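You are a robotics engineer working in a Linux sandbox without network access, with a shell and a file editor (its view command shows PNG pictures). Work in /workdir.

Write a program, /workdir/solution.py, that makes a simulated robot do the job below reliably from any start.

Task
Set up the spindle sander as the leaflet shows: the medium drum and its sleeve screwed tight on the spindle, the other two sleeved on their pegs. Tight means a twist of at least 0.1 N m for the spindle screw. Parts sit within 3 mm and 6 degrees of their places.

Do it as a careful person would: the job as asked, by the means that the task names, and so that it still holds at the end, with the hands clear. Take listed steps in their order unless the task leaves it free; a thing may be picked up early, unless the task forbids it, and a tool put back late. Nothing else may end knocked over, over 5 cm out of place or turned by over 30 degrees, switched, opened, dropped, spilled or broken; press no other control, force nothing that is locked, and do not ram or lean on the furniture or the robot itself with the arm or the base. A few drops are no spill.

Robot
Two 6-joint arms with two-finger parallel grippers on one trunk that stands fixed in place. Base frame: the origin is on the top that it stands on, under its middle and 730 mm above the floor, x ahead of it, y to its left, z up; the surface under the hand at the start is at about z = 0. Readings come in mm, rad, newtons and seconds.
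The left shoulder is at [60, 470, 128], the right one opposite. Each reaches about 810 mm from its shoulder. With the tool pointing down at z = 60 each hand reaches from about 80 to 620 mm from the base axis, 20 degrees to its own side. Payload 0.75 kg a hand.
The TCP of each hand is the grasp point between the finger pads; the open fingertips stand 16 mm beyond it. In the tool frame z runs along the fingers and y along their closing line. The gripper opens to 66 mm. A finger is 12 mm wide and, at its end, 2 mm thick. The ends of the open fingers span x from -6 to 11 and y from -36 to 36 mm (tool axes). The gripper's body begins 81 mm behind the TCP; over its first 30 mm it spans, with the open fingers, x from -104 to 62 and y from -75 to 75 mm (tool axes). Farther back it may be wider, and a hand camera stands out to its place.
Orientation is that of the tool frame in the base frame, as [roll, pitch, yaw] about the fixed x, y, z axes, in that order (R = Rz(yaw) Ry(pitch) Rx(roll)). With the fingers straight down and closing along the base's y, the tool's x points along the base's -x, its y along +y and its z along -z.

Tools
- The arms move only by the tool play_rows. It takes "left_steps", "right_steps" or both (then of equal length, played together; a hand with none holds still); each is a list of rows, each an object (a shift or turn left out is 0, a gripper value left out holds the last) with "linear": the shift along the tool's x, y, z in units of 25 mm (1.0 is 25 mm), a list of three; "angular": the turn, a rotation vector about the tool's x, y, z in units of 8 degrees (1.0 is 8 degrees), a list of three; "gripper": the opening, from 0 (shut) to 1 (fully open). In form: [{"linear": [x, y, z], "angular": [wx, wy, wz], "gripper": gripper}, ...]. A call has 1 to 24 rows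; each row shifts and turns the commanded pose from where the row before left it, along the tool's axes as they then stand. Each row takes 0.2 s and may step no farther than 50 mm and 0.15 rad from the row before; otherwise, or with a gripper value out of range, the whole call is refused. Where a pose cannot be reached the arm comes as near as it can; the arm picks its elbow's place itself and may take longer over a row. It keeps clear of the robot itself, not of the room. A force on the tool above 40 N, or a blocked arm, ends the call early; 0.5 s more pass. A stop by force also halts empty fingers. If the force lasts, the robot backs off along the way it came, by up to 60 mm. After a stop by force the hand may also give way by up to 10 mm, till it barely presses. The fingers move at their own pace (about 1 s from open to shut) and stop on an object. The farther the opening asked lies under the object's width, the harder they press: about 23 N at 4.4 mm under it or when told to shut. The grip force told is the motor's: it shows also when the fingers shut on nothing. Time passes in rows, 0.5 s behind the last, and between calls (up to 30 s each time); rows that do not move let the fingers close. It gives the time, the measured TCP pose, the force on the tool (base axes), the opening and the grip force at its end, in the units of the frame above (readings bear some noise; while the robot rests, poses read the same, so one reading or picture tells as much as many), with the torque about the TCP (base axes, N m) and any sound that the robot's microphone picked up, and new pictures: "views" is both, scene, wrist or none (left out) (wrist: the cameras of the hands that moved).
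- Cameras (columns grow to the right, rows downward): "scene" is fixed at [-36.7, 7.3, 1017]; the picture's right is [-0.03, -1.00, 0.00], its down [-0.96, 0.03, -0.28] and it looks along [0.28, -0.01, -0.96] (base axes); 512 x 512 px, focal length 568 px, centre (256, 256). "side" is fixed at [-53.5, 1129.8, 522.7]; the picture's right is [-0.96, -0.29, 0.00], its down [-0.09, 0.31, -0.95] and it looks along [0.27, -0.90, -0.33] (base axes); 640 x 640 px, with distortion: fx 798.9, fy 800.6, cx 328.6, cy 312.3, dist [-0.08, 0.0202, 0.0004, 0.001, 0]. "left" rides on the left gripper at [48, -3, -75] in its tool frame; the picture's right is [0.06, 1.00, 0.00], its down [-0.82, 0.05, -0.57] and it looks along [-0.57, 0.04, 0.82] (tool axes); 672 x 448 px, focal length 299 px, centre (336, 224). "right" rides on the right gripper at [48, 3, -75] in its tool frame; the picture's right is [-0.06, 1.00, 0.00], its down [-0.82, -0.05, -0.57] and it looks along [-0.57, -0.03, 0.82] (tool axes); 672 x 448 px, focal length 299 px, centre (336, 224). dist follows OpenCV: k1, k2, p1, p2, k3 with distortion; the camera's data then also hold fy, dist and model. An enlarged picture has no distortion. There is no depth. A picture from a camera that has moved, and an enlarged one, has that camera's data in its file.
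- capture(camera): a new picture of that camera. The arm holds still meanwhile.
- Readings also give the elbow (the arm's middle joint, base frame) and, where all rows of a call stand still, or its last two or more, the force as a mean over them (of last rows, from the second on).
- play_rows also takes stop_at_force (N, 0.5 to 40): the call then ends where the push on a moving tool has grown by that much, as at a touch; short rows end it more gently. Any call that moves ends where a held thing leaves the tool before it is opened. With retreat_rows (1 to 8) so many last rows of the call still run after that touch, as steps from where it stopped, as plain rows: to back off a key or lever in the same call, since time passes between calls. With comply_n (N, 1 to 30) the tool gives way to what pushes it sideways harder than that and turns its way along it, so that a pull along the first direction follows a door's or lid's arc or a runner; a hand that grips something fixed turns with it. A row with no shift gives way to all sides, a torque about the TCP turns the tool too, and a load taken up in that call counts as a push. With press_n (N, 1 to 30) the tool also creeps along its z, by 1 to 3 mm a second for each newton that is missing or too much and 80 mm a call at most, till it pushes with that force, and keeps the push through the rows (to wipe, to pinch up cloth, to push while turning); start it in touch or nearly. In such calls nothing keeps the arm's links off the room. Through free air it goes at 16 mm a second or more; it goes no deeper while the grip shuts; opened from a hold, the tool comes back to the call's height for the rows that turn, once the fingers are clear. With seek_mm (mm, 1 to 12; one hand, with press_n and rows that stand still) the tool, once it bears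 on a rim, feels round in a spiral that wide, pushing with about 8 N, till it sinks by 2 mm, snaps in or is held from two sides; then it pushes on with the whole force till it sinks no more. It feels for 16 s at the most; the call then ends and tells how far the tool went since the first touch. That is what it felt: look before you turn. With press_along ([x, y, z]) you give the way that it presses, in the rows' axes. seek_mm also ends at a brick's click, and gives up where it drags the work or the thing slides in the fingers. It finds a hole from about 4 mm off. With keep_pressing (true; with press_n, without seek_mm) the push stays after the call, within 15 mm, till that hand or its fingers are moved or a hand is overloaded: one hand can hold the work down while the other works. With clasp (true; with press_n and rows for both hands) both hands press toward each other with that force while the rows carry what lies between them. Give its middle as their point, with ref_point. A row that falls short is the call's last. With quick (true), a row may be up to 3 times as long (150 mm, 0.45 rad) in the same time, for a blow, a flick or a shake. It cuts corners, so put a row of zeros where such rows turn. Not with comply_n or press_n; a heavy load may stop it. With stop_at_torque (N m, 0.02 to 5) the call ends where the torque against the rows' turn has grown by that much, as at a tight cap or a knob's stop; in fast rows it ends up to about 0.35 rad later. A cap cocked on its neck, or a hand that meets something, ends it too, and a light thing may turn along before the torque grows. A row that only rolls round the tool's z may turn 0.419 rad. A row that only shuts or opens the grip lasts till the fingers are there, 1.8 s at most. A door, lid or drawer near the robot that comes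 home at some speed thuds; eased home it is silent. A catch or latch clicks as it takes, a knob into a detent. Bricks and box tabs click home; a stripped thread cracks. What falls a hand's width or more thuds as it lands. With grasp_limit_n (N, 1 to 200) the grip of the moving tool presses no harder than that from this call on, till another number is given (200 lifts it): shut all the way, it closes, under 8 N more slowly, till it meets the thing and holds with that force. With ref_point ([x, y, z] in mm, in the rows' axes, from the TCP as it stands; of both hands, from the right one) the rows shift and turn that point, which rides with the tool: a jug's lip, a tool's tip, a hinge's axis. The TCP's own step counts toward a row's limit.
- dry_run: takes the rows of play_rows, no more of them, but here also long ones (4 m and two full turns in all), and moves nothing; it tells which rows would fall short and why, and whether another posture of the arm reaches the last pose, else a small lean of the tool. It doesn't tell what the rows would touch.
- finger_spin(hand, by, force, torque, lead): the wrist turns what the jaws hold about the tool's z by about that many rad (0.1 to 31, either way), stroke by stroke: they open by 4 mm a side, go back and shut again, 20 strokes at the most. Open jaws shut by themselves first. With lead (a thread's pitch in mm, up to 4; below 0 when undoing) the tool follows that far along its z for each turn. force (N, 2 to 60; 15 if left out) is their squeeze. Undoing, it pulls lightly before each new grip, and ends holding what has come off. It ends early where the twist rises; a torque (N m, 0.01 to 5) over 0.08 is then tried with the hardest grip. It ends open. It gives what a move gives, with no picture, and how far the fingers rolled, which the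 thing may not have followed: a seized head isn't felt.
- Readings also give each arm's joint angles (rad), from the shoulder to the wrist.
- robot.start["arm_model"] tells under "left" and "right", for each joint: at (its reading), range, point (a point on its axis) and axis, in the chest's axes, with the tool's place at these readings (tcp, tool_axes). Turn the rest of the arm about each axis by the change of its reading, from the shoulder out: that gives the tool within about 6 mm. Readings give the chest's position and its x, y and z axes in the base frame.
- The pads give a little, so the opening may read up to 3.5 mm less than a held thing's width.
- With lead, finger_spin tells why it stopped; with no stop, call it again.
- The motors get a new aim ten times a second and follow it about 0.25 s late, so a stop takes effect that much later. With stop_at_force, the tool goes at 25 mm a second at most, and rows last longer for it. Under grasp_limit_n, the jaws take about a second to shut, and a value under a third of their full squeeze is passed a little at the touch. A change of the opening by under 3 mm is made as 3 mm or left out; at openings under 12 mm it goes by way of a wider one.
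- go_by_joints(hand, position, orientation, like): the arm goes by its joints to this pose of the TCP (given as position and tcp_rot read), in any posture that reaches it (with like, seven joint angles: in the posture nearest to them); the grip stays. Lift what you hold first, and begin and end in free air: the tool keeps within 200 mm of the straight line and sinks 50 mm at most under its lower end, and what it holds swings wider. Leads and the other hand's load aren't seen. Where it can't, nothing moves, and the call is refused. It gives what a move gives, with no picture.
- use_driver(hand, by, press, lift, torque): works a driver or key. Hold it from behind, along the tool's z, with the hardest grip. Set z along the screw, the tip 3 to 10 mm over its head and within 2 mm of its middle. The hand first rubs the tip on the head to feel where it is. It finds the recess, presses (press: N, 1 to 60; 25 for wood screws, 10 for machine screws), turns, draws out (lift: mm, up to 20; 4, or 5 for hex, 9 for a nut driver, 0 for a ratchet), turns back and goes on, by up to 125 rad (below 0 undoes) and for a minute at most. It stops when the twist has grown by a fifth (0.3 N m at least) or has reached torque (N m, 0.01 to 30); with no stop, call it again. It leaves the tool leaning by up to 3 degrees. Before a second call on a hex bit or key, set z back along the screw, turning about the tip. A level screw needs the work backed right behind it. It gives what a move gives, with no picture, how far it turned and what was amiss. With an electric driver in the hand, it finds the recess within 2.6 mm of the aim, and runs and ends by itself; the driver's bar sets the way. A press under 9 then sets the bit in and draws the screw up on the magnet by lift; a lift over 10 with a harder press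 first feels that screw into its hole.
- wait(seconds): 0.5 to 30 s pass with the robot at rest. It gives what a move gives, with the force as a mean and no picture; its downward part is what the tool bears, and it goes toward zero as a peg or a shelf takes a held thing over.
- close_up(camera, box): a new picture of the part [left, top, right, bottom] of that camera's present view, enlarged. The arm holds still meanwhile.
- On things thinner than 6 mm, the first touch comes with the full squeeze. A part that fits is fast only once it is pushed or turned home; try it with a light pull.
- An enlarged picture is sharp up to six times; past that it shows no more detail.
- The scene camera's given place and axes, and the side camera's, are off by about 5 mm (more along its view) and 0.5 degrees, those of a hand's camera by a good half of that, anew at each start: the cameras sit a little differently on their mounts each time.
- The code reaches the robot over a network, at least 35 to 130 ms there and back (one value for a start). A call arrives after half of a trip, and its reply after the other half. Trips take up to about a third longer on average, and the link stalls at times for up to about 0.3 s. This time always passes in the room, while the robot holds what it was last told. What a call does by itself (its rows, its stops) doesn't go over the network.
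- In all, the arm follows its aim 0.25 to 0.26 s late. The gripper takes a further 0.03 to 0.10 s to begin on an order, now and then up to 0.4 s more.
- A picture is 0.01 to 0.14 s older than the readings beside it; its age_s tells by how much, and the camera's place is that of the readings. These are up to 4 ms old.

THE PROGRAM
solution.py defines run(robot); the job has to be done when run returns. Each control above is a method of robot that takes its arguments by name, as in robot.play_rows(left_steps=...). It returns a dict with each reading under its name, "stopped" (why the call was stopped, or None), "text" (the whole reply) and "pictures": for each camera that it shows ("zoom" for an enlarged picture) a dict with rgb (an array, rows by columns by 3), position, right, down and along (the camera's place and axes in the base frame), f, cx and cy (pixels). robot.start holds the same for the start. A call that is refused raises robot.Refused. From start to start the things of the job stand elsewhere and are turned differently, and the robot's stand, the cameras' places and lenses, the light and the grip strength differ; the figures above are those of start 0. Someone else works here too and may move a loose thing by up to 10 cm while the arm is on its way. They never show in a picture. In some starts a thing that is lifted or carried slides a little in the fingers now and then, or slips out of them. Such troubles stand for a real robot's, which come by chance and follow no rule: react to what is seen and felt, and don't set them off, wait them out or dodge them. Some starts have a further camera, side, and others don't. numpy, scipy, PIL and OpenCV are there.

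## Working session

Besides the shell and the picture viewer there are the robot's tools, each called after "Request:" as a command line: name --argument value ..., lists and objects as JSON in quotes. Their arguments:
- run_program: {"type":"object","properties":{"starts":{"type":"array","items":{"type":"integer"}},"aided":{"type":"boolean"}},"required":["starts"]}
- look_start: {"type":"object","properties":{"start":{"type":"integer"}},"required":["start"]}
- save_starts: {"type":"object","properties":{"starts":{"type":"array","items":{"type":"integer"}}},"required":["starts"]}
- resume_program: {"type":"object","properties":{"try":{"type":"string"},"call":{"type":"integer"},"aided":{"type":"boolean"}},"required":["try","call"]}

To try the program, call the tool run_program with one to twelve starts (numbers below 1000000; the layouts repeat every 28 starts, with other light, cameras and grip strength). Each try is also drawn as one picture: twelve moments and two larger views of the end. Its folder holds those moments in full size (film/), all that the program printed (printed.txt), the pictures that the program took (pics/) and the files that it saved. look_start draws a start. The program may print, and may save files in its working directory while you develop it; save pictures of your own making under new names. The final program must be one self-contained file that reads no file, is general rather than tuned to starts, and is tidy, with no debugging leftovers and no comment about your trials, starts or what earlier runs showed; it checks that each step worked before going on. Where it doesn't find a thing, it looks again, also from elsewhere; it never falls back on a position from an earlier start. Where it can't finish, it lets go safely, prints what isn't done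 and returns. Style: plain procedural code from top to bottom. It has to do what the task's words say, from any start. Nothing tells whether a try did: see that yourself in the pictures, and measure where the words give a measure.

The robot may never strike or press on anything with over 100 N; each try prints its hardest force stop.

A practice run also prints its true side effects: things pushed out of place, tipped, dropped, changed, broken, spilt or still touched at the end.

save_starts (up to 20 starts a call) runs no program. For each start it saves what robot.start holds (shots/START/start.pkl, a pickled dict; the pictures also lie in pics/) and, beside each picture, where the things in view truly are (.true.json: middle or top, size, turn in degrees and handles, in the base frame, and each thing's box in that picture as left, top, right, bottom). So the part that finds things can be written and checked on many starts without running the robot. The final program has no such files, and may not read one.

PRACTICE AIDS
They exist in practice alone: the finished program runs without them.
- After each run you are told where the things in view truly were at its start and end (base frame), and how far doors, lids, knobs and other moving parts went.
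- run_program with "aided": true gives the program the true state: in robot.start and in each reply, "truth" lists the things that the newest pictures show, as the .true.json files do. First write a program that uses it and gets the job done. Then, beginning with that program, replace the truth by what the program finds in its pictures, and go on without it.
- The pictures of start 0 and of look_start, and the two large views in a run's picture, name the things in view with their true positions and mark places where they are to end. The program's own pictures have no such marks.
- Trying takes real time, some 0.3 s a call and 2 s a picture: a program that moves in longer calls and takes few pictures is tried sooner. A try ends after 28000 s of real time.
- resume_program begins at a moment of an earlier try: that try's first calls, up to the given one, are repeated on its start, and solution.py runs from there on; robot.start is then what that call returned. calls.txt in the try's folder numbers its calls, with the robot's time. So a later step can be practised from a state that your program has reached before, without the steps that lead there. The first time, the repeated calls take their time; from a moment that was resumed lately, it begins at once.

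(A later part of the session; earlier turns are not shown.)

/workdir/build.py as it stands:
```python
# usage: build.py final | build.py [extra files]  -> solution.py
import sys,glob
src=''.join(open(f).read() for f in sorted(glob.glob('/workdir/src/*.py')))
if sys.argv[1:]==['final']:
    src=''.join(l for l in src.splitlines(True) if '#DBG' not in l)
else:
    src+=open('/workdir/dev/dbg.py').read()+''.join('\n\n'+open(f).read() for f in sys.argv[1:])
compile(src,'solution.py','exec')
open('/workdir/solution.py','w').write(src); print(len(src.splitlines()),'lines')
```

```bash
cd /workdir && for i in 180 181 182 183 184 185 186 187 188 189 190 191; do echo "--- $i"; grep "=====\|STOP" runs/049_start$i/log.txt | cut -c1-60 | tr '\n' ';' | sed 's/=====//g; s/  */ /g'; echo; tail -1 runs/049_start$i/calls.txt | cut -c1-80; done
```

```text
--- 180
 washer 0 101.0; medium drum 0 163.5; medium sleeve 0 227.9; throat ring 0 282.8; clamp disc 0 344.6; screw 0 407.4; driver 0 0.8 [ 0. 0. 1. 476.67 -366.06 ; large drum 0 578.9; small drum 0 632.0; large sleeve 0 686.2; small sleeve 0 734.4;
494 790.5 s play_rows
--- 181
 washer 0 89.2; medium drum 0 150.2; medium sleeve 0 207.6; throat ring 0 280.7; throat ring 1 343.8; clamp disc 0 371.4; screw 0 420.9; screw 1 467.4; driver 0 0.9 [ 0. 0. 1. 436.27 -387.13 ; large drum 0 630.7; small drum 0 682.5; small drum 1 742.9; large sleeve 0 765.7; small sleeve 0 827.0;
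535 895.3 s play_rows
--- 182
 washer 0 90.7; medium drum 0 155.3; medium sleeve 0 220.4; throat ring 0 299.5; clamp disc 0 356.3; screw 0 423.7; driver 0 1.0 [ 0. 0. 1. 479.51 -423.53 ; large drum 0 577.6; small drum 0 631.3; large sleeve 0 679.5; small sleeve 0 720.3;
495 775.3 s play_rows
--- 183
 washer 0 90.6; medium drum 0 147.4; medium sleeve 0 209.8; throat ring 0 263.8; clamp disc 0 325.8; clamp disc 1 360.9; screw 0 437.6; screw 1 490.5; driver 0 0.7 [ 0. 0. 1. 422.25 -334.69 ; large drum 0 657.2; small drum 0 706.0; large sleeve 0 750.3; small sleeve 0 801.2;
530 857.7 s play_rows
--- 184
 washer 0 98.0; medium drum 0 154.5; medium sleeve 0 225.1; throat ring 0 288.3; clamp disc 0 346.1; screw 0 437.5; screw 1 482.2; driver 0 1.0 [ 0. 0. 1. 426.2 -413.18 ; large drum 0 630.2; small drum 0 679.5; large sleeve 0 728.1; small sleeve 0 780.5;
500 836.0 s play_rows
--- 185
 washer 0 86.5; medium drum 0 146.9; medium sleeve 0 208.0; throat ring 0 261.4; clamp disc 0 318.2; screw 0 401.6; driver 0 0.7 [ 0. 0. 1. 492.51 -305.39 ; large drum 0 601.1; small drum 0 656.7; small drum 1 692.8; small drum 2 719.5; small drum 3 790.4; large sleeve 0 845.6; small sleeve 0 905.3;
553 965.7 s play_rows
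--- 186
 washer 0 96.8; medium drum 0 185.7; medium sleeve 0 243.3; throat ring 0 319.9; throat ring 1 388.7; clamp disc 0 418.2; screw 0 467.2; screw 1 517.1; driver 0 0.8 [ 0. 0. 1. 476.64 -362.3 ; large drum 0 690.0; small drum 0 747.3; large sleeve 0 804.8; large sleeve 1 864.3; large sleeve 2 884.8; small sleeve 0 913.6;
603 1026.9 s play_rows
--- 187
 washer 0 92.7; medium drum 0 163.1; medium sleeve 0 249.8; throat ring 0 322.4; clamp disc 0 401.0; screw 0 462.3; driver 0 0.8 [ 0. 0. 1. 438.35 -373.92 ; large drum 0 631.2; small drum 0 705.4; large sleeve 0 768.1; small sleeve 0 814.2;
542 869.0 s play_rows
--- 188
 washer 0 85.1; medium drum 0 146.7; medium sleeve 0 210.3; throat ring 0 265.5; throat ring 1 324.3; throat ring 2 332.2; clamp disc 0 363.1; screw 0 427.0; screw 1 450.3; screw 2 499.6; driver 0 0.8 [ 0. 0. 1. 455.37 -353.65 ; large drum 0 681.5; small drum 0 732.2; large sleeve 0 801.0; small sleeve 0 849.5;
575 924.2 s play_rows
--- 189
 washer 0 101.2; medium drum 0 172.1; medium sleeve 0 235.5; throat ring 0 298.4; clamp disc 0 371.3; screw 0 433.5; screw 1 489.8; driver 0 1.0 [ 0. 0. 1. 439.92 -418.87 ; large drum 0 667.6; small drum 0 728.6; large sleeve 0 794.9; large sleeve 1 813.1; large sleeve 2 818.0; small sleeve 0 882.1;
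557 945.1 s play_rows
--- 190
 washer 0 101.9; medium drum 0 169.0; medium sleeve 0 244.5; throat ring 0 314.2; clamp disc 0 373.3; screw 0 439.6; driver 0 0.8 [ 0. 0. 1. 438.04 -370.8 ; large drum 0 623.0; small drum 0 679.3; small drum 1 736.3; large sleeve 0 780.7; small sleeve 0 840.3;
526 897.5 s play_rows
--- 191
 washer 0 93.3; medium drum 0 157.2; medium sleeve 0 222.2; throat ring 0 308.2; throat ring 1 375.8; clamp disc 0 406.4; screw 0 474.9; driver 0 0.7 [ 0. 0. 1. 470.42 -325.54 ; large drum 0 616.9; small drum 0 677.1; large sleeve 0 724.4; small sleeve 0 785.5; small sleeve 1 826.8;
537 880.4 s play_rows
```

```bash
cd /workdir && python3 build.py final && python3 dev/lint.py 2>/dev/null
```

```text
2329 lines
unused ['run']
board_edges unused {'eye'}
leaflet_edges unused {'eye'}
fit_mount unused {'eye'}
sink unused {'step'}
find_socket unused {'eye'}
press_driver unused {'spell'}
drive_screw unused {'step'}
run UNDEFINED {'refusal'}
0 debug traces
```

```bash
cd /workdir && sed -n 1,560p solution.py
```

```text
"""Sets up the spindle sander as its leaflet shows.

The scene camera maps the bench. Each arm is then calibrated against the sander, and every part is
picked and fitted by matching its known outline in the hand's camera. Lengths are in mm and angles in
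rad. A pose is a 4 x 4 matrix in the base frame. A part's origin is the middle of its lower end, with z
along its axis. The sander's origin is where the spindle meets the table's top, with x toward the pegs.
"""
from itertools import product
from types import SimpleNamespace as Record

import cv2
import numpy as np
from scipy.optimize import least_squares
from scipy.spatial.transform import Rotation

UP = np.array([0.0, 0.0, 1.0])
DEG = np.pi / 180
UPRIGHT = np.cos(2.5 * DEG)

# The arms.
HANDS = ('left', 'right')
SIDE = {'left': 1, 'right': -1}
SHOULDER = {'left': np.array([60.0, 470.0, 128.0]), 'right': np.array([60.0, -470.0, 128.0])}
UPPER_ARM, FOREARM, HAND_LENGTH, ELBOW_BEND = 305.94, 300.0, 199.7, 0.1974
JOINT_LOW = np.array([-1.6, -1.2, 0.42, -2.6, 0.3, -2.95])
JOINT_HIGH = np.array([2.2, 1.15, 2.8, 2.6, 2.12, 2.95])
JOINT_SWEEP = np.array([500, 500, 400, 250, 250, 250])
RUN_UP = np.array([0.017, -0.03, -0.03, -0.024, 0.02, 0.02])
FULL_OPENING, PAD_GIVE = 66.0, 0.4
FINGER_TIP = np.array([3.0, 0.0, 16.2])
PARKED = np.array([170.0, 0.0, 200.0])
OFFSET_DOUBT = np.array([0.015, 0.02, 0.03, 0.04, 0.04, 0.04])
MOUNT_DOUBT = np.array([0.004, 0.006, 0.004])
SANDER_DOUBT = np.array([10, 10, 10, 0.04, 0.04, 0.03])

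# The hand's shape. A finger's sections: way back from its end, its span in x and its faces beyond the opening.
FINGER_SECTIONS = ((0, -2, 8, 0, 2), (12, -6, 10, 1, 8), (25, -11, 13, 2, 14), (40, -16, 16, 4, 21),
                   (58, -20, 20, 4, 29), (78, -24, 24, 4, 36))
HAND_BLOCKS = (((-24, -75, -111), (24, 75, -81), (3, 7, 2)), ((32, -20, -100), (66, 20, -66), (3, 3, 2)),
               ((-110, -25, -135), (-45, 25, -96), (4, 3, 2)), ((-40, -40, -175), (40, 40, -125), (3, 3, 2)))
LINK_RADIUS, POLE_RADIUS, POLE_TOP, FOOT_RADIUS, FOOT_TOP = 50.0, 45.0, 900.0, 110.0, 40.0
TURRET_RADIUS, TURRET_TOP = 80.0, 300.0
FINGER_END_POINTS, SURFACES = 16, 4
AWKWARD, REST_NEAR = 9.0, np.array([280.0, 0.0, 0.0])
HEADINGS = np.arange(0, 360, 15) * DEG
ROUGH_LEANS = np.array([-30, -20, -12, -6, 0, 6, 12, 20, 30, 45]) * DEG

# The sander.
TABLE_HALF, TABLE_UNDER = (85.0, 80.0), -7.2
HOLE_RADIUS, HOLE_FLOOR = 31.0, -8.0
SPINDLE_RADIUS, SPINDLE_TOP, DRUM_TOP = 6.35, 70.5, 67.0
PLATE_TOP, PLATE_END, PLATE_HALF, PAD_TOP, SANDER_FOOT = -55.0, 180.5, 70.0, -53.8, -69.5
LARGE_PEG, SMALL_PEG, PEG_TOP = (137.6, 32.05), (137.6, -45.3), -5.0
LARGE_PAD, SMALL_PAD, SANDER_WEIGHT = 30.2, 17.15, (20.0, 0.0, -50.0)

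# The bench and the board that the things stand on.
BENCH_MIDDLE, BENCH_HALF, WORK_HALF, TILE = np.array([350.0, 0.0, 0.0]), (375, 600), (310, 540), 300
BOARD_HALF, BOARD_TOP, SANDER_LEVEL = (160.0, 400.0), 12.0, 82.0
STANDS, STAND_RADIUS = {'washer': (35, 190, 8), 'throat ring': (29, 275, 10), 'screw': (-35, 185, 14)}, 12
TOOL_BLOCK, BLOCK_HALF, BLOCK_TOP, DRIVER_HALF = (100, -340, 0), (35, 52.5), 70, (25, 27)
RIGHT_WALL, BACK_WALL = -612, 380
LEAFLET_FOOT, LEAFLET_LEAN, LEAFLET_HALF, LEAFLET_HEIGHT = 202, 27 * DEG, 210, 297

# Where the hands look for a lost part, in the sander's frame and in the board's.
BESIDE_SANDER = ((0, 125), (0, -125), (-130, 0), (150, 0))
ROUND_BOARD = ((130, 330), (-120, 460), (-230, 220), (150, 0), (-230, -220), (-120, -460), (170, -330))

# Brightness, redness and yellowness of each material against the bench: the usual values and their spread.
TINT = np.float32([[1 / 3, 1, 0], [1 / 3, -1, 1], [1 / 3, 0, -1]])
COLOURS = {'black': ((-1.0, -0.19, -0.3), (0.6, 0.1, 0.12)), 'steel': ((0.1, -0.17, -0.27), (0.8, 0.09, 0.1)),
           'red': ((-0.9, 0.68, -0.05), (1.0, 0.2, 0.2)), 'yellow': ((0.0, 0.03, 1.1), (0.7, 0.15, 0.35)),
           'brass': ((0.1, 0.0, 0.52), (0.8, 0.16, 0.2)), 'brown': ((-0.7, 0.13, 0.28), (0.7, 0.09, 0.11)),
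           'blue': ((-0.8, -0.55, -0.8), (1.0, 0.18, 0.25))}
COLOUR_NOISE = 0.02

# The leeway that a part's pose has while it is matched to a picture, by how it rests.
UPRIGHT_DOUBT = [5, 5, 1, 0.002, 0.002, 0.002]
LYING_DOUBT = [1, 5, 5, 0.1, 0.02, 0.002]
LEANING_DOUBT = [3, 3, 3, 0.15, 0.15, 0.002]

# The parts, in the leaflet's order. r, bore and h: radii and height. rim and mouth: their chamfers. The tool's
# point pad grips the axis at the height grip. On the sander a part enters at the level entry and rests at
# seat, while the fingers stay above the level stop.
TALL = dict(pad=(3, 0, 8), grip=57.5, stop=PAD_TOP)
DRUM = dict(TALL, bore=6.9, h=70.0, rim=2.0, mouth=1.0, colour='black', squeeze=14)
SLEEVE = dict(TALL, h=69.0, rim=0.3, mouth=0.4, squeeze=8)
FLAT = dict(pad=FINGER_TIP, rim=0.85, mouth=0.95, squeeze=200)
PARTS = {
    'washer': Record(**FLAT, r=21.5, bore=6.85, h=5.0, colour='steel', grip=-0.5,
                     seat=(0, 0, HOLE_FLOOR), entry=SPINDLE_TOP, stop=-5.0),
    'medium drum': Record(**DRUM, r=19.05, seat=(0, 0, HOLE_FLOOR + 5), entry=SPINDLE_TOP),
    'medium sleeve': Record(**SLEEVE, r=21.5, bore=19.6, colour='red', seat=(0, 0, HOLE_FLOOR + 5), entry=DRUM_TOP),
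    'throat ring': Record(**FLAT, r=30.0, bore=23.0, h=8.0, colour='yellow', grip=2.5,
                          seat=(0, 0, HOLE_FLOOR), entry=DRUM_TOP, stop=0.0),
    'clamp disc': Record(**FLAT, r=17.0, bore=3.45, h=9.0, colour='brass', grip=2.5,
                         seat=(0, 0, DRUM_TOP), entry=SPINDLE_TOP, stop=DRUM_TOP),
    'screw': Record(pad=(4, 0, 13), r=5.5, bore=0.0, h=24.0, rim=0.7, mouth=0.0, colour='steel', grip=21.4, squeeze=200,
                    seat=(0, 0, DRUM_TOP + 9 - 20), entry=DRUM_TOP + 9, stop=DRUM_TOP + 15),
    'large drum': Record(**DRUM, r=25.4, seat=(*LARGE_PEG, PAD_TOP), entry=PEG_TOP),
    'small drum': Record(**DRUM, r=12.7, seat=(*SMALL_PEG, PAD_TOP), entry=PEG_TOP),
    'large sleeve': Record(**SLEEVE, r=27.85, bore=25.95, colour='brown', seat=(*LARGE_PEG, PAD_TOP),
                           entry=PAD_TOP + 70),
    'small sleeve': Record(**SLEEVE, r=15.15, bore=13.25, colour='blue', seat=(*SMALL_PEG, PAD_TOP),
                           entry=PAD_TOP + 70),
}

# The electric screwdriver. Its origin is the bit's tip, and its black patches face along x. It runs when pressed.
DRIVER = Record(pad=(3, 0, 3), grip=178.0, r=21.0, h=220.0, squeeze=200)
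THINGS = {**PARTS, 'driver': DRIVER}
HANDLE_LOW, HANDLE_ROUND, PATCH_HALF, PATCH_LOW, PATCH_TOP = 113.3, 6.3, 13.0, 127.7, 192.3
NOSE_RADIUS, NOSE_LOW, SHAFT_RADIUS, BIT_RADIUS, BIT_TOP, POINT_TOP = 14.0, 94.7, 3.3, 3.0, 24.0, 5.0
SOCKET_RADIUS, SOCKET_DEPTH = 4.9, 64.0
DRIVER_LEAN, DRIVER_OPENING, DRIVER_PRESS = -76 * DEG, 54, 10
METALS = ('steel', 'brass')
SHANK_RADIUS, SHANK_LENGTH, HEAD_FACE, HEAD_RECESS, DISC_RECESS = 2.9, 20.0, 4.42, 2.88, 4.25
SCREW_TILT, SCREW_LOOSE, SEATED = 81.5 * DEG, 6.0, 3.0


# ---------------------------------------------------------------- poses and kinematics

def turn(vector):
    return cv2.Rodrigues(np.asarray(vector, float))[0]


def turn_vector(matrix):
    return Rotation.from_matrix(matrix).as_rotvec()


def frame(axes=np.eye(3), origin=(0, 0, 0)):
    pose = np.eye(4)
    pose[:3, :3], pose[:3, 3] = axes, origin
    return pose


def invert(pose):
    return frame(pose[:3, :3].T, -pose[:3, :3].T @ pose[:3, 3])


def nudge(step):
    """The pose of a small shift and turn, given as six numbers."""
    return frame(turn(step[3:6]), step[:3])


def shifted(pose, shift):
    return frame(pose[:3, :3], pose[:3, 3] + shift)


def carry(pose, points):
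    return np.asarray(points, float) @ pose[:3, :3].T + pose[:3, 3]


def unit(vector):
    return vector / (np.linalg.norm(vector, axis=-1, keepdims=True) + 1e-12)


def angle_between(a, b):
    return np.arccos(np.clip(unit(a) @ unit(b), -1, 1))


def swing(a, b):
    """The shortest turn that takes direction a to direction b."""
    return turn(unit(np.cross(a, b) + [1e-9, 0, 0]) * angle_between(a, b))


def about_z(angle):
    c, s = np.cos(angle), np.sin(angle)
    return np.array([[c, -s, 0], [s, c, 0], [0, 0, 1]])


def about_y(angle):
    c, s = np.cos(angle), np.sin(angle)
    return np.array([[c, 0, s], [0, 1, 0], [-s, 0, c]])


def pointing_down(heading, lean=0.0):
    """Tool axes with the camera looking toward the heading and the fingers leaning the same way."""
    return about_z(heading) @ about_y(np.pi - lean)


def elbow_of(hand, q):
    return SHOULDER[hand] + about_z(-SIDE[hand] * q[0]) @ about_y(q[1] + ELBOW_BEND) @ (UPPER_ARM * UP)


def tool_of(hand, q):
    s = -SIDE[hand]
    forearm = about_z(s * q[0]) @ about_y(q[1] + q[2])
    axes = forearm @ about_z(s * q[3]) @ about_y(q[4]) @ about_z(s * q[5])
    return frame(axes, elbow_of(hand, q) + FOREARM * forearm[:, 2] + HAND_LENGTH * axes[:, 2])


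def joints_of(hand, tool):
    """Joint angles for a tool pose, elbow up; the arm is stretched toward a pose that is too far."""
    s = -SIDE[hand]
    wrist = tool[:3, 3] - HAND_LENGTH * tool[:3, 2] - SHOULDER[hand]
    span = np.clip(np.linalg.norm(wrist), 50, UPPER_ARM + FOREARM - 1e-6)
    heading = np.arctan2(wrist[1], wrist[0])
    upper = np.arctan2(np.hypot(wrist[0], wrist[1]), wrist[2]) - np.arccos(
        (UPPER_ARM ** 2 + span ** 2 - FOREARM ** 2) / (2 * UPPER_ARM * span))
    bend = np.arccos((span ** 2 - UPPER_ARM ** 2 - FOREARM ** 2) / (2 * UPPER_ARM * FOREARM))
    m = (about_z(heading) @ about_y(upper + bend)).T @ tool[:3, :3]
    return np.array([s * heading, upper - ELBOW_BEND, bend + ELBOW_BEND, s * np.arctan2(m[1, 2], m[0, 2]),
                     np.arccos(np.clip(m[2, 2], -1, 1)), s * np.arctan2(m[2, 1], -m[2, 0])])


def wrist_reach(q):
    """How far the wrist is from the shoulder's upright axis, near which the arm cannot follow a straight way."""
    return UPPER_ARM * np.sin(q[1] + ELBOW_BEND) + FOREARM * np.sin(q[1] + q[2])


def joint_room(q):
    """How far the joint nearest to its limit is from it."""
    return min((q - JOINT_LOW).min(), (JOINT_HIGH - q).min())


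def heading_from(hand, point):
    return np.arctan2(point[1] - SHOULDER[hand][1], point[0] - SHOULDER[hand][0])


# ---------------------------------------------------------------- outlines: rows of point and tangent

def line_edges(a, b, count):
    a, b = np.array(a, float), np.array(b, float)
    steps = (np.arange(count)[:, None] + 0.5) / count
    return np.c_[a + steps * (b - a), np.tile(unit(b - a), (count, 1))]


def circle_edges(centre, radius, count):
    angles = (np.arange(count) + 0.5) * 2 * np.pi / count
    c, s = np.cos(angles), np.sin(angles)
    return np.c_[centre + radius * np.c_[c, s, 0 * c], -s, c, 0 * c]


def flank_edges(centre, radius, low, high, eye, count):
    """The two straight sides of an upright cylinder as they show from the eye."""
    dx, dy = eye[0] - centre[0], eye[1] - centre[1]
    if np.hypot(dx, dy) < radius + 1:
        return np.zeros((0, 6))
    angles = np.arctan2(dy, dx) + np.array([-1, 1]) * np.arccos(radius / np.hypot(dx, dy))
    feet = np.array(centre[:2]) + radius * np.c_[np.cos(angles), np.sin(angles)]
    return np.vstack([line_edges([*foot, low], [*foot, high], count) for foot in feet])


def behind_cylinder(points, eye, radius, low, high):
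    """Which points an upright cylinder about the z axis hides from the eye."""
    ray = eye - points
    rise = np.where(np.abs(ray[:, 2]) < 1e-6, 1e-6, ray[:, 2])
    ends = np.sort(np.c_[low - points[:, 2], high - points[:, 2]] / rise[:, None], axis=1)
    first, last = np.maximum(ends[:, 0], 0), np.minimum(ends[:, 1], 1)
    nearest = -(points[:, :2] * ray[:, :2]).sum(1) / ((ray[:, :2] ** 2).sum(1) + 1e-9)
    closest = points[:, :2] + np.clip(nearest, first, last)[:, None] * ray[:, :2]
    return (first < last) & (np.linalg.norm(closest, axis=1) < radius)


def rim_edges(profile, eye, count):
    """Where the circles of a turned profile, given as (radius, z) corners, are outline from the eye."""
    profile = np.array(profile, float)
    faces = np.diff(profile, axis=0)
    found = []
    for (radius, z), before, after in zip(profile[1:-1], faces[:-1], faces[1:]):
        edges = circle_edges([0, 0, z], radius, count)
        ray = eye - edges[:, :3]
        outward = (ray[:, :2] * edges[:, :2]).sum(1) / radius
        facing = [face[1] * outward - face[0] * ray[:, 2] for face in (before, after)]
        found.append(edges[facing[0] * facing[1] < 0])
    return np.vstack(found)


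def screw_edges(eye, shank=True):
    part = PARTS['screw']
    head = np.vstack([rim_edges([(0, SHANK_LENGTH), (part.r, SHANK_LENGTH), (part.r, part.h - 1.3),
                                 (HEAD_FACE, part.h), (0, part.h)], eye, 28),
                      flank_edges((0, 0), part.r, SHANK_LENGTH, part.h - 1.3, eye, 2)])
    if eye[2] > part.h + 0.25 * np.hypot(*eye[:2]):
        face = circle_edges([0, 0, part.h], HEAD_FACE, 22)
        head = np.vstack([head, face[face[:, :2] @ eye[:2] > 0], circle_edges([0, 0, part.h], HEAD_RECESS, 16)])
    if not shank:
        return head
    shank = np.vstack([rim_edges([(0, 0), (SHANK_RADIUS - part.rim, 0), (SHANK_RADIUS, part.rim),
                                  (SHANK_RADIUS, SHANK_LENGTH)], eye, 24),
                       flank_edges((0, 0), SHANK_RADIUS, 1, SHANK_LENGTH - 0.5, eye, 16)])
    return np.vstack([shank[~behind_cylinder(shank[:, :3], eye, part.r + 0.2, SHANK_LENGTH, part.h)],
                      head[~behind_cylinder(head[:, :3], eye, SHANK_RADIUS + 0.2, 0, SHANK_LENGTH)]])


def part_edges(name, eye):
    """A part's outline and the mouth of its bore as they show from the eye, in the part's frame."""
    if name == 'screw':
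        return screw_edges(eye)
    p = PARTS[name]
    edges = [rim_edges([(0, 0), (p.r - p.rim, 0), (p.r, p.rim), (p.r, p.h - p.rim), (p.r - p.rim, p.h), (0, p.h)],
                       eye, 56),
             flank_edges((0, 0), p.r, p.rim, p.h - p.rim, eye, max(1, int(p.h / 4)))]
    if not -5 < eye[2] < p.h + 5:
        near, far = (p.h - p.mouth, p.mouth) if eye[2] > 0 else (p.mouth, p.h - p.mouth)
        far = DISC_RECESS if name == 'clamp disc' else far
        bore = circle_edges([0, 0, far], p.bore, int(20 + p.bore))
        through = bore[:, :2] + (eye[:2] - bore[:, :2]) * (near - far) / (eye[2] - far)
        edges += [circle_edges([0, 0, near], p.bore, int(12 + p.bore)),
                  bore[np.linalg.norm(through, axis=1) < p.bore - 0.5]]
    if p.colour in METALS:
        level = p.h if eye[2] > 0 else 0
        face = circle_edges([0, 0, level], p.r - p.rim, 56)
        if name == 'washer' or np.hypot(*eye[:2]) > 0.22 * abs(eye[2]):
            face = face[face[:, :2] @ eye[:2] > p.r ** 2]
        edges += [face, circle_edges([0, 0, level], p.bore + p.mouth, 16)]
    return np.vstack(edges)


def behind_handle(points, eye):
    """Which points the driver's handle hides from an eye that faces its patch."""
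    flat = DRIVER.r - HANDLE_ROUND
    return np.any([behind_cylinder(points - axis, eye - axis, HANDLE_ROUND + 0.3, HANDLE_LOW + 5, DRIVER.h)
                   for axis in np.linspace([flat, -flat, 0], [flat, flat, 0], 7)], axis=0)


def driver_edges(eye, lowest=0, patched=True):
    """The driver's outline above a level, as it shows from an eye on its x side, which may bear a patch."""
    flat, low, high = DRIVER.r - HANDLE_ROUND, HANDLE_LOW + HANDLE_ROUND, DRIVER.h - HANDLE_ROUND
    sides = np.vstack([flank_edges((x, y), HANDLE_ROUND, low, high, eye, 20)
                       for x in (-flat, flat) for y in (-flat, flat)])
    bearing = (sides[:, 1] - eye[1]) / (eye[0] - sides[:, 0])
    edges = [sides[(bearing > bearing.max() - 1e-9) | (bearing < bearing.min() + 1e-9)]]
    for z, outward in ((low, -1), (high, 1)):
        corner = np.array([flat if outward * (eye[2] - z) < HANDLE_ROUND else -flat, 0, z])
        ray = unit((eye - corner) * [1, 0, 1])
        end = corner + outward * HANDLE_ROUND * np.array([-ray[2], 0, ray[0]])
        edges.append(line_edges(end - [0, flat, 0], end + [0, flat, 0], 14))
    if patched:
        patch = [(DRIVER.r + 0.3, side * PATCH_HALF, z)
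                 for side, z in ((-1, PATCH_LOW), (1, PATCH_LOW), (1, PATCH_TOP), (-1, PATCH_TOP))]
        edges += [line_edges(a, b, 14) for a, b in zip(patch, np.roll(patch, 1, 0))]
    rims = np.vstack([circle_edges([0, 0, NOSE_LOW], NOSE_RADIUS, 40), circle_edges([0, 0, POINT_TOP], BIT_RADIUS, 20)])
    shaft = np.vstack([flank_edges((0, 0), SHAFT_RADIUS, BIT_TOP, NOSE_LOW, eye, 24),
                       flank_edges((0, 0), BIT_RADIUS, POINT_TOP + 2, BIT_TOP, eye, 6)])
    shaft = shaft[~behind_cylinder(shaft[:, :3], eye, NOSE_RADIUS + 0.5, NOSE_LOW, low)]
    below = np.vstack([rims[rims[:, 0] > 0], shaft])
    return np.vstack([*edges, below[(below[:, 2] > lowest) & ~behind_handle(below[:, :3], eye)]])


def handle_outline(lowest, patched):
    """The driver's outline about the place where it is gripped."""
    middle = DRIVER.grip * UP
    return lambda eye: driver_edges(eye + middle, lowest, patched) - np.r_[middle, 0, 0, 0]


def table_levels(slant):
    """The levels at which a side of the table shows an edge when seen at that slant from outside."""
    return [0, TABLE_UNDER] if slant > 0.25 else [0]


def past_table(edges, eye):
    """Those of the sander's edges that its table does not hide from the eye."""
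    through = edges[:, :2] + (eye[:2] - edges[:, :2]) * (HOLE_FLOOR / 2 - edges[:, 2:3]) / (eye[2] - edges[:, 2:3])
    return edges[(edges[:, 2] > HOLE_FLOOR / 2) | (np.abs(through) > np.add(TABLE_HALF, 4)).any(1)]


def sander_edges(eye, fitted=(), held=''):
    """The sander's sharp edges that show from the eye with the fitted parts on it, and a held sleeve's drum."""
    a, b = TABLE_HALF
    edges = []
    for s in (-1, 1):
        edges += [line_edges([s * a, -b, z], [s * a, b, z], 24) for z in table_levels((s * eye[0] - a) / eye[2])]
        edges += [line_edges([-a, s * b, z], [a, s * b, z], 24) for z in table_levels((s * eye[1] - b) / eye[2])]
    hole = circle_edges([0, 0, 0], HOLE_RADIUS, 44)
    edges.append(hole[((eye[:2] - hole[:, :2]) * hole[:, :2]).sum(1) > -HOLE_RADIUS * 35])
    if 'medium drum' not in fitted:
        edges.append(circle_edges([0, 0, SPINDLE_TOP - 0.5], 3.15, 14))
    low = [circle_edges([*LARGE_PEG, PAD_TOP], LARGE_PAD, 36), circle_edges([*SMALL_PEG, PAD_TOP], SMALL_PAD, 26)]
    if eye[0] < PLATE_END:
        low.append(line_edges([PLATE_END, -62, PLATE_TOP - 1.5], [PLATE_END, 62, PLATE_TOP - 1.5], 14))
    for s in (-1, 1):
        if s * eye[1] < PLATE_HALF:
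            low.append(line_edges([90, s * PLATE_HALF, PLATE_TOP - 1.5], [172, s * PLATE_HALF, PLATE_TOP - 1.5], 9))
    edges = np.vstack(edges + [past_table(np.vstack(low), eye)])
    posts = [((0, 0), SPINDLE_RADIUS, HOLE_FLOOR, SPINDLE_TOP - 3), (LARGE_PEG, SPINDLE_RADIUS, PLATE_TOP, PEG_TOP),
             (SMALL_PEG, SPINDLE_RADIUS, PLATE_TOP, PEG_TOP)]
    posts += [(p.seat[:2], p.r, p.seat[2], p.seat[2] + p.h) for p in map(PARTS.get, fitted) if p.h > 30]
    for (x, y), radius, bottom, top in posts:
        edges = edges[~behind_cylinder(edges[:, :3] - [x, y, 0], eye - [x, y, 0], radius + 1, bottom, top)]
    if held.endswith('sleeve'):
        drum, seat = held.replace('sleeve', 'drum'), PARTS[held].seat
        edges = np.vstack([edges, past_table(part_edges(drum, eye - seat) + [*seat, 0, 0, 0], eye)])
    return edges


def rectangle_edges(centre, half, spacing):
    corners = np.add(centre, np.array([[-1, -1, 0], [1, -1, 0], [1, 1, 0], [-1, 1, 0]]) * [*half, 0])
    return np.vstack([line_edges(a, b, int(np.linalg.norm(b - a) / spacing))
                      for a, b in zip(corners, np.roll(corners, 1, 0))])


def board_edges(eye):
    """The borders of the board and of the tool block's top, which are the same from any eye above."""
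    return np.vstack([rectangle_edges([0, 0, 0], BOARD_HALF, 14),
                      rectangle_edges(TOOL_BLOCK + BLOCK_TOP * UP, BLOCK_HALF, 14)])


def leaflet_edges(eye):
    """The lower part of the leaflet's border, about the middle of its foot."""
    left, right, upward = [0, LEAFLET_HALF, 0], [0, -LEAFLET_HALF, 0], about_y(LEAFLET_LEAN) @ (120 * UP)
    return np.vstack([line_edges(left, right, 40), *(line_edges(end, end + upward, 20) for end in (left, right))])


def finger_corners(opening, side):
    """The line that bounds a finger in its hand's camera: outer edge, tip and inner edge, in tool axes."""
    y = opening / 2 + np.array([15.9, 1.1, 0, 0, 3.5])
    return np.c_[[13.6, 8, 8, -2, -14.4], side * y, [-13.6, 16.4, 16.4, 16.2, -18.8]]


def finger_edges(opening):
    corners = [finger_corners(opening, side) for side in (-1, 1)]
    return np.vstack([line_edges(c[i], c[i + 1], count) for c in corners for i, count in ((0, 14), (2, 8), (3, 14))])


# ---------------------------------------------------------------- matching outlines to pictures

def project(pic, points):
    """Pixels of points given in the camera's frame."""
    return points[..., :2] / np.maximum(points[..., 2:], 1e-3) * pic.f + pic.centre


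def project_edges(pic, pose, edges):
    """Pixels and unit tangents of a thing's edges, for its pose in the camera's frame."""
    pixels = project(pic, carry(pose, edges[:, :3]))
    return pixels, unit(project(pic, carry(pose, edges[:, :3] + 0.1 * edges[:, 3:])) - pixels)


def in_sight(pic, points, held=True):
    """Which points, in the camera's frame, lie in the picture and behind neither fingers nor held part."""
    pixels = np.round(np.clip(project(pic, points), -1e4, 1e4)).astype(int)
    rows, columns = pic.free.shape
    seen = (points[:, 2] > 20) & (pixels >= 0).all(1) & (pixels < [columns, rows]).all(1)
    seen[seen] = pic.free[pixels[seen, 1], pixels[seen, 0]]
    if held and pic.held is not None:
        part, back = THINGS[pic.held[0]], invert(pic.held[1])
        points, eye = carry(back, points), back[:3, 3]
        seen &= ~behind_cylinder(points, eye, SHAFT_RADIUS + 0.5 if part is DRIVER else part.r + 1.5, -1, part.h + 1)
        if part is DRIVER:
            seen &= ~behind_handle(points, eye)
    return seen


def visible_edges(pic, pose, outline, held=True):
    edges = outline(invert(pose)[:3, 3])
    return edges[in_sight(pic, carry(pose, edges[:, :3]), held)]


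def sample(image, pixels):
    return cv2.remap(image, pixels.astype(np.float32), None, cv2.INTER_LINEAR, borderMode=cv2.BORDER_REPLICATE)


def search_across(pic, pixels, tangents, reach):
    """For each pixel the normal, the way along it to the clearest colour step, and that step's size."""
    normals = tangents[:, ::-1] * [1, -1]
    offsets = np.arange(-reach - 1.5, reach + 1.6, 0.5)
    grid = pixels[:, None] + offsets[None, :, None] * normals[:, None]
    profile = sum(sample(pic.image, grid + k * tangents[:, None]) for k in (-1.2, 0, 1.2)) / 3
    step = np.linalg.norm(profile[:, 4:] - profile[:, :-4], axis=2)
    before, here, after = step[:, :-2], step[:, 1:-1], step[:, 2:]
    offsets = offsets[3:-3]
    peaks = here * (here >= before) * (here >= after)
    best = np.argmax(np.sqrt(peaks) * np.exp(-0.5 * (offsets / reach) ** 2), axis=1)
    a, b, c, size = (values[np.arange(len(best)), best] for values in (before, here, after, peaks))
    return normals, offsets[best] + 0.25 * np.clip((a - c) / np.minimum(a - 2 * b + c, -1e-6), -1, 1), size


def fit_outline(pic, pose, outline, doubt, reaches=(6, 4, 3, 2), held=True):
    """Refines a pose in the camera's frame. doubt gives the leeway of its six numbers, in its own axes.

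    Returns the pose, the share of the visible outline that lies on an edge, and how many points do.
    """
    start, share, count = pose, 0.0, 0
    stiffness = np.diag(1 / np.square(doubt))
    for reach in reaches:
        edges = visible_edges(pic, pose, outline, held)
        if len(edges) < 12:
            return pose, 0.0, 0
        pixels, tangents = project_edges(pic, pose, edges)
        normals, offsets, size = search_across(pic, pixels, tangents, reach)
        goal = (pixels * normals).sum(1) + offsets
        trust = np.clip((size - 3) / 12, 0, 1)
        for width in (reach / 2, reach / 3, reach / 4, reach / 4):
            points = carry(pose, edges[:, :3])
            miss = (project(pic, points) * normals).sum(1) - goal
            depth = points[:, 2:]
            slope = np.c_[normals, -(points[:, :2] * normals).sum(1) / depth[:, 0]] * pic.f / depth @ pose[:3, :3]
            jacobian = np.c_[slope, np.cross(edges[:, :3], slope)]
            weight = trust / (1 + (miss / width) ** 2) ** 2
            strayed = invert(start) @ pose
            pull = stiffness @ np.r_[strayed[:3, 3], turn_vector(strayed[:3, :3])]
            pose = pose @ nudge(-np.linalg.solve(jacobian.T @ (weight[:, None] * jacobian) + stiffness,
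                                                 jacobian.T @ (weight * miss) + pull))
        count = int(((np.abs(miss) < 1.0) & (size > 5)).sum())
        share = count / len(edges)
    return pose, share, count


def edge_maps(pic):
    """For eight directions, how clearly the picture shows an edge that runs that way."""
    if pic.maps is None:
        image = cv2.GaussianBlur(pic.image, (0, 0), 1.2)
        across, down = cv2.Sobel(image, -1, 1, 0) / 8, cv2.Sobel(image, -1, 0, 1) / 8
        xx, xy, yy = (across * across).sum(2), (across * down).sum(2), (down * down).sum(2)
        slopes = [np.sqrt(np.maximum(s * s * xx - 2 * s * c * xy + c * c * yy, 0))
                  for c, s in zip(np.cos(np.arange(8) * np.pi / 8), np.sin(np.arange(8) * np.pi / 8))]
        maps = np.array([np.clip(slopes[i] - slopes[(i + 4) % 8] - 0.5, 0, None) for i in range(8)], np.float32)
        pic.maps = np.pad(maps / (maps + 3) * pic.free, ((0, 0), (1, 1), (1, 1)))
    return pic.maps


def ways_of(tangents):
    """Which of the eight directions each tangent runs in."""
    return np.round(np.arctan2(tangents[:, 1], tangents[:, 0]) / np.pi * 8).astype(int) % 8


def edge_support(pic, pixels, tangents, shifts):
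    """The mean edge clarity under the pixels for each of the shifts."""
    maps = edge_maps(pic)
    at = np.round(pixels).astype(int)[None] + shifts[:, None] + 1
    columns, rows = np.clip(at[..., 0], 0, maps.shape[2] - 1), np.clip(at[..., 1], 0, maps.shape[1] - 1)
    return maps[ways_of(tangents)[None], rows, columns].mean(1)


def slide_outline(pic, poses, outline, reach, held=True):
    """Slides each candidate pose over the picture by up to reach pixels; returns the best match."""
    steps = np.arange(-(reach // 2) * 2, reach + 1, 2).astype(int)
    shifts = np.stack(np.meshgrid(steps, steps), -1).reshape(-1, 2)
    best, found = -1.0, poses[0]
    for pose in poses:
        edges = visible_edges(pic, pose, outline, held)
        if len(edges) < 12:
            continue
        support = edge_support(pic, *project_edges(pic, pose, edges), shifts)
        support *= 1 - 0.1 * (shifts ** 2).sum(1) / reach ** 2
        if support.max() > best:
            middle = carry(pose, edges[:, :3].mean(0))
            moved = middle + np.append(shifts[support.argmax()] * middle[2] / pic.f, 0)
            best, found = support.max(), shifted(pose, moved - middle)
    return found


def variants(pose, centre, scales=(1,), turns=((0, 0, 0),)):
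    """A pose moved along the line of sight to its centre and turned about that centre, in its own axes."""
    middle = carry(pose, centre)
    return [shifted(pose @ frame(turn(v), centre - turn(v) @ centre), (scale - 1) * middle)
            for scale in scales for v in turns]


def as_picture(raw):
    """A picture ready for matching, with its camera's pose as told."""
    u, _, v = np.linalg.svd(np.array([raw['right'], raw['down'], raw['along']], float).T)
    rgb = np.ascontiguousarray(raw['rgb'])
    free = np.zeros(rgb.shape[:2], bool)
    free[3:-3, 3:-3] = True
    gain = np.clip(110 / max(np.percentile(rgb, 70), 1), 1, 2.5)
    return Record(rgb=rgb, image=cv2.GaussianBlur(rgb.astype(np.float32), (0, 0), 0.7) * np.float32(gain),
                  f=raw['f'], centre=np.array([raw['cx'], raw['cy']]) - 0.5, view=frame(u @ v, raw['position']),
                  free=free, held=None, maps=None)
```

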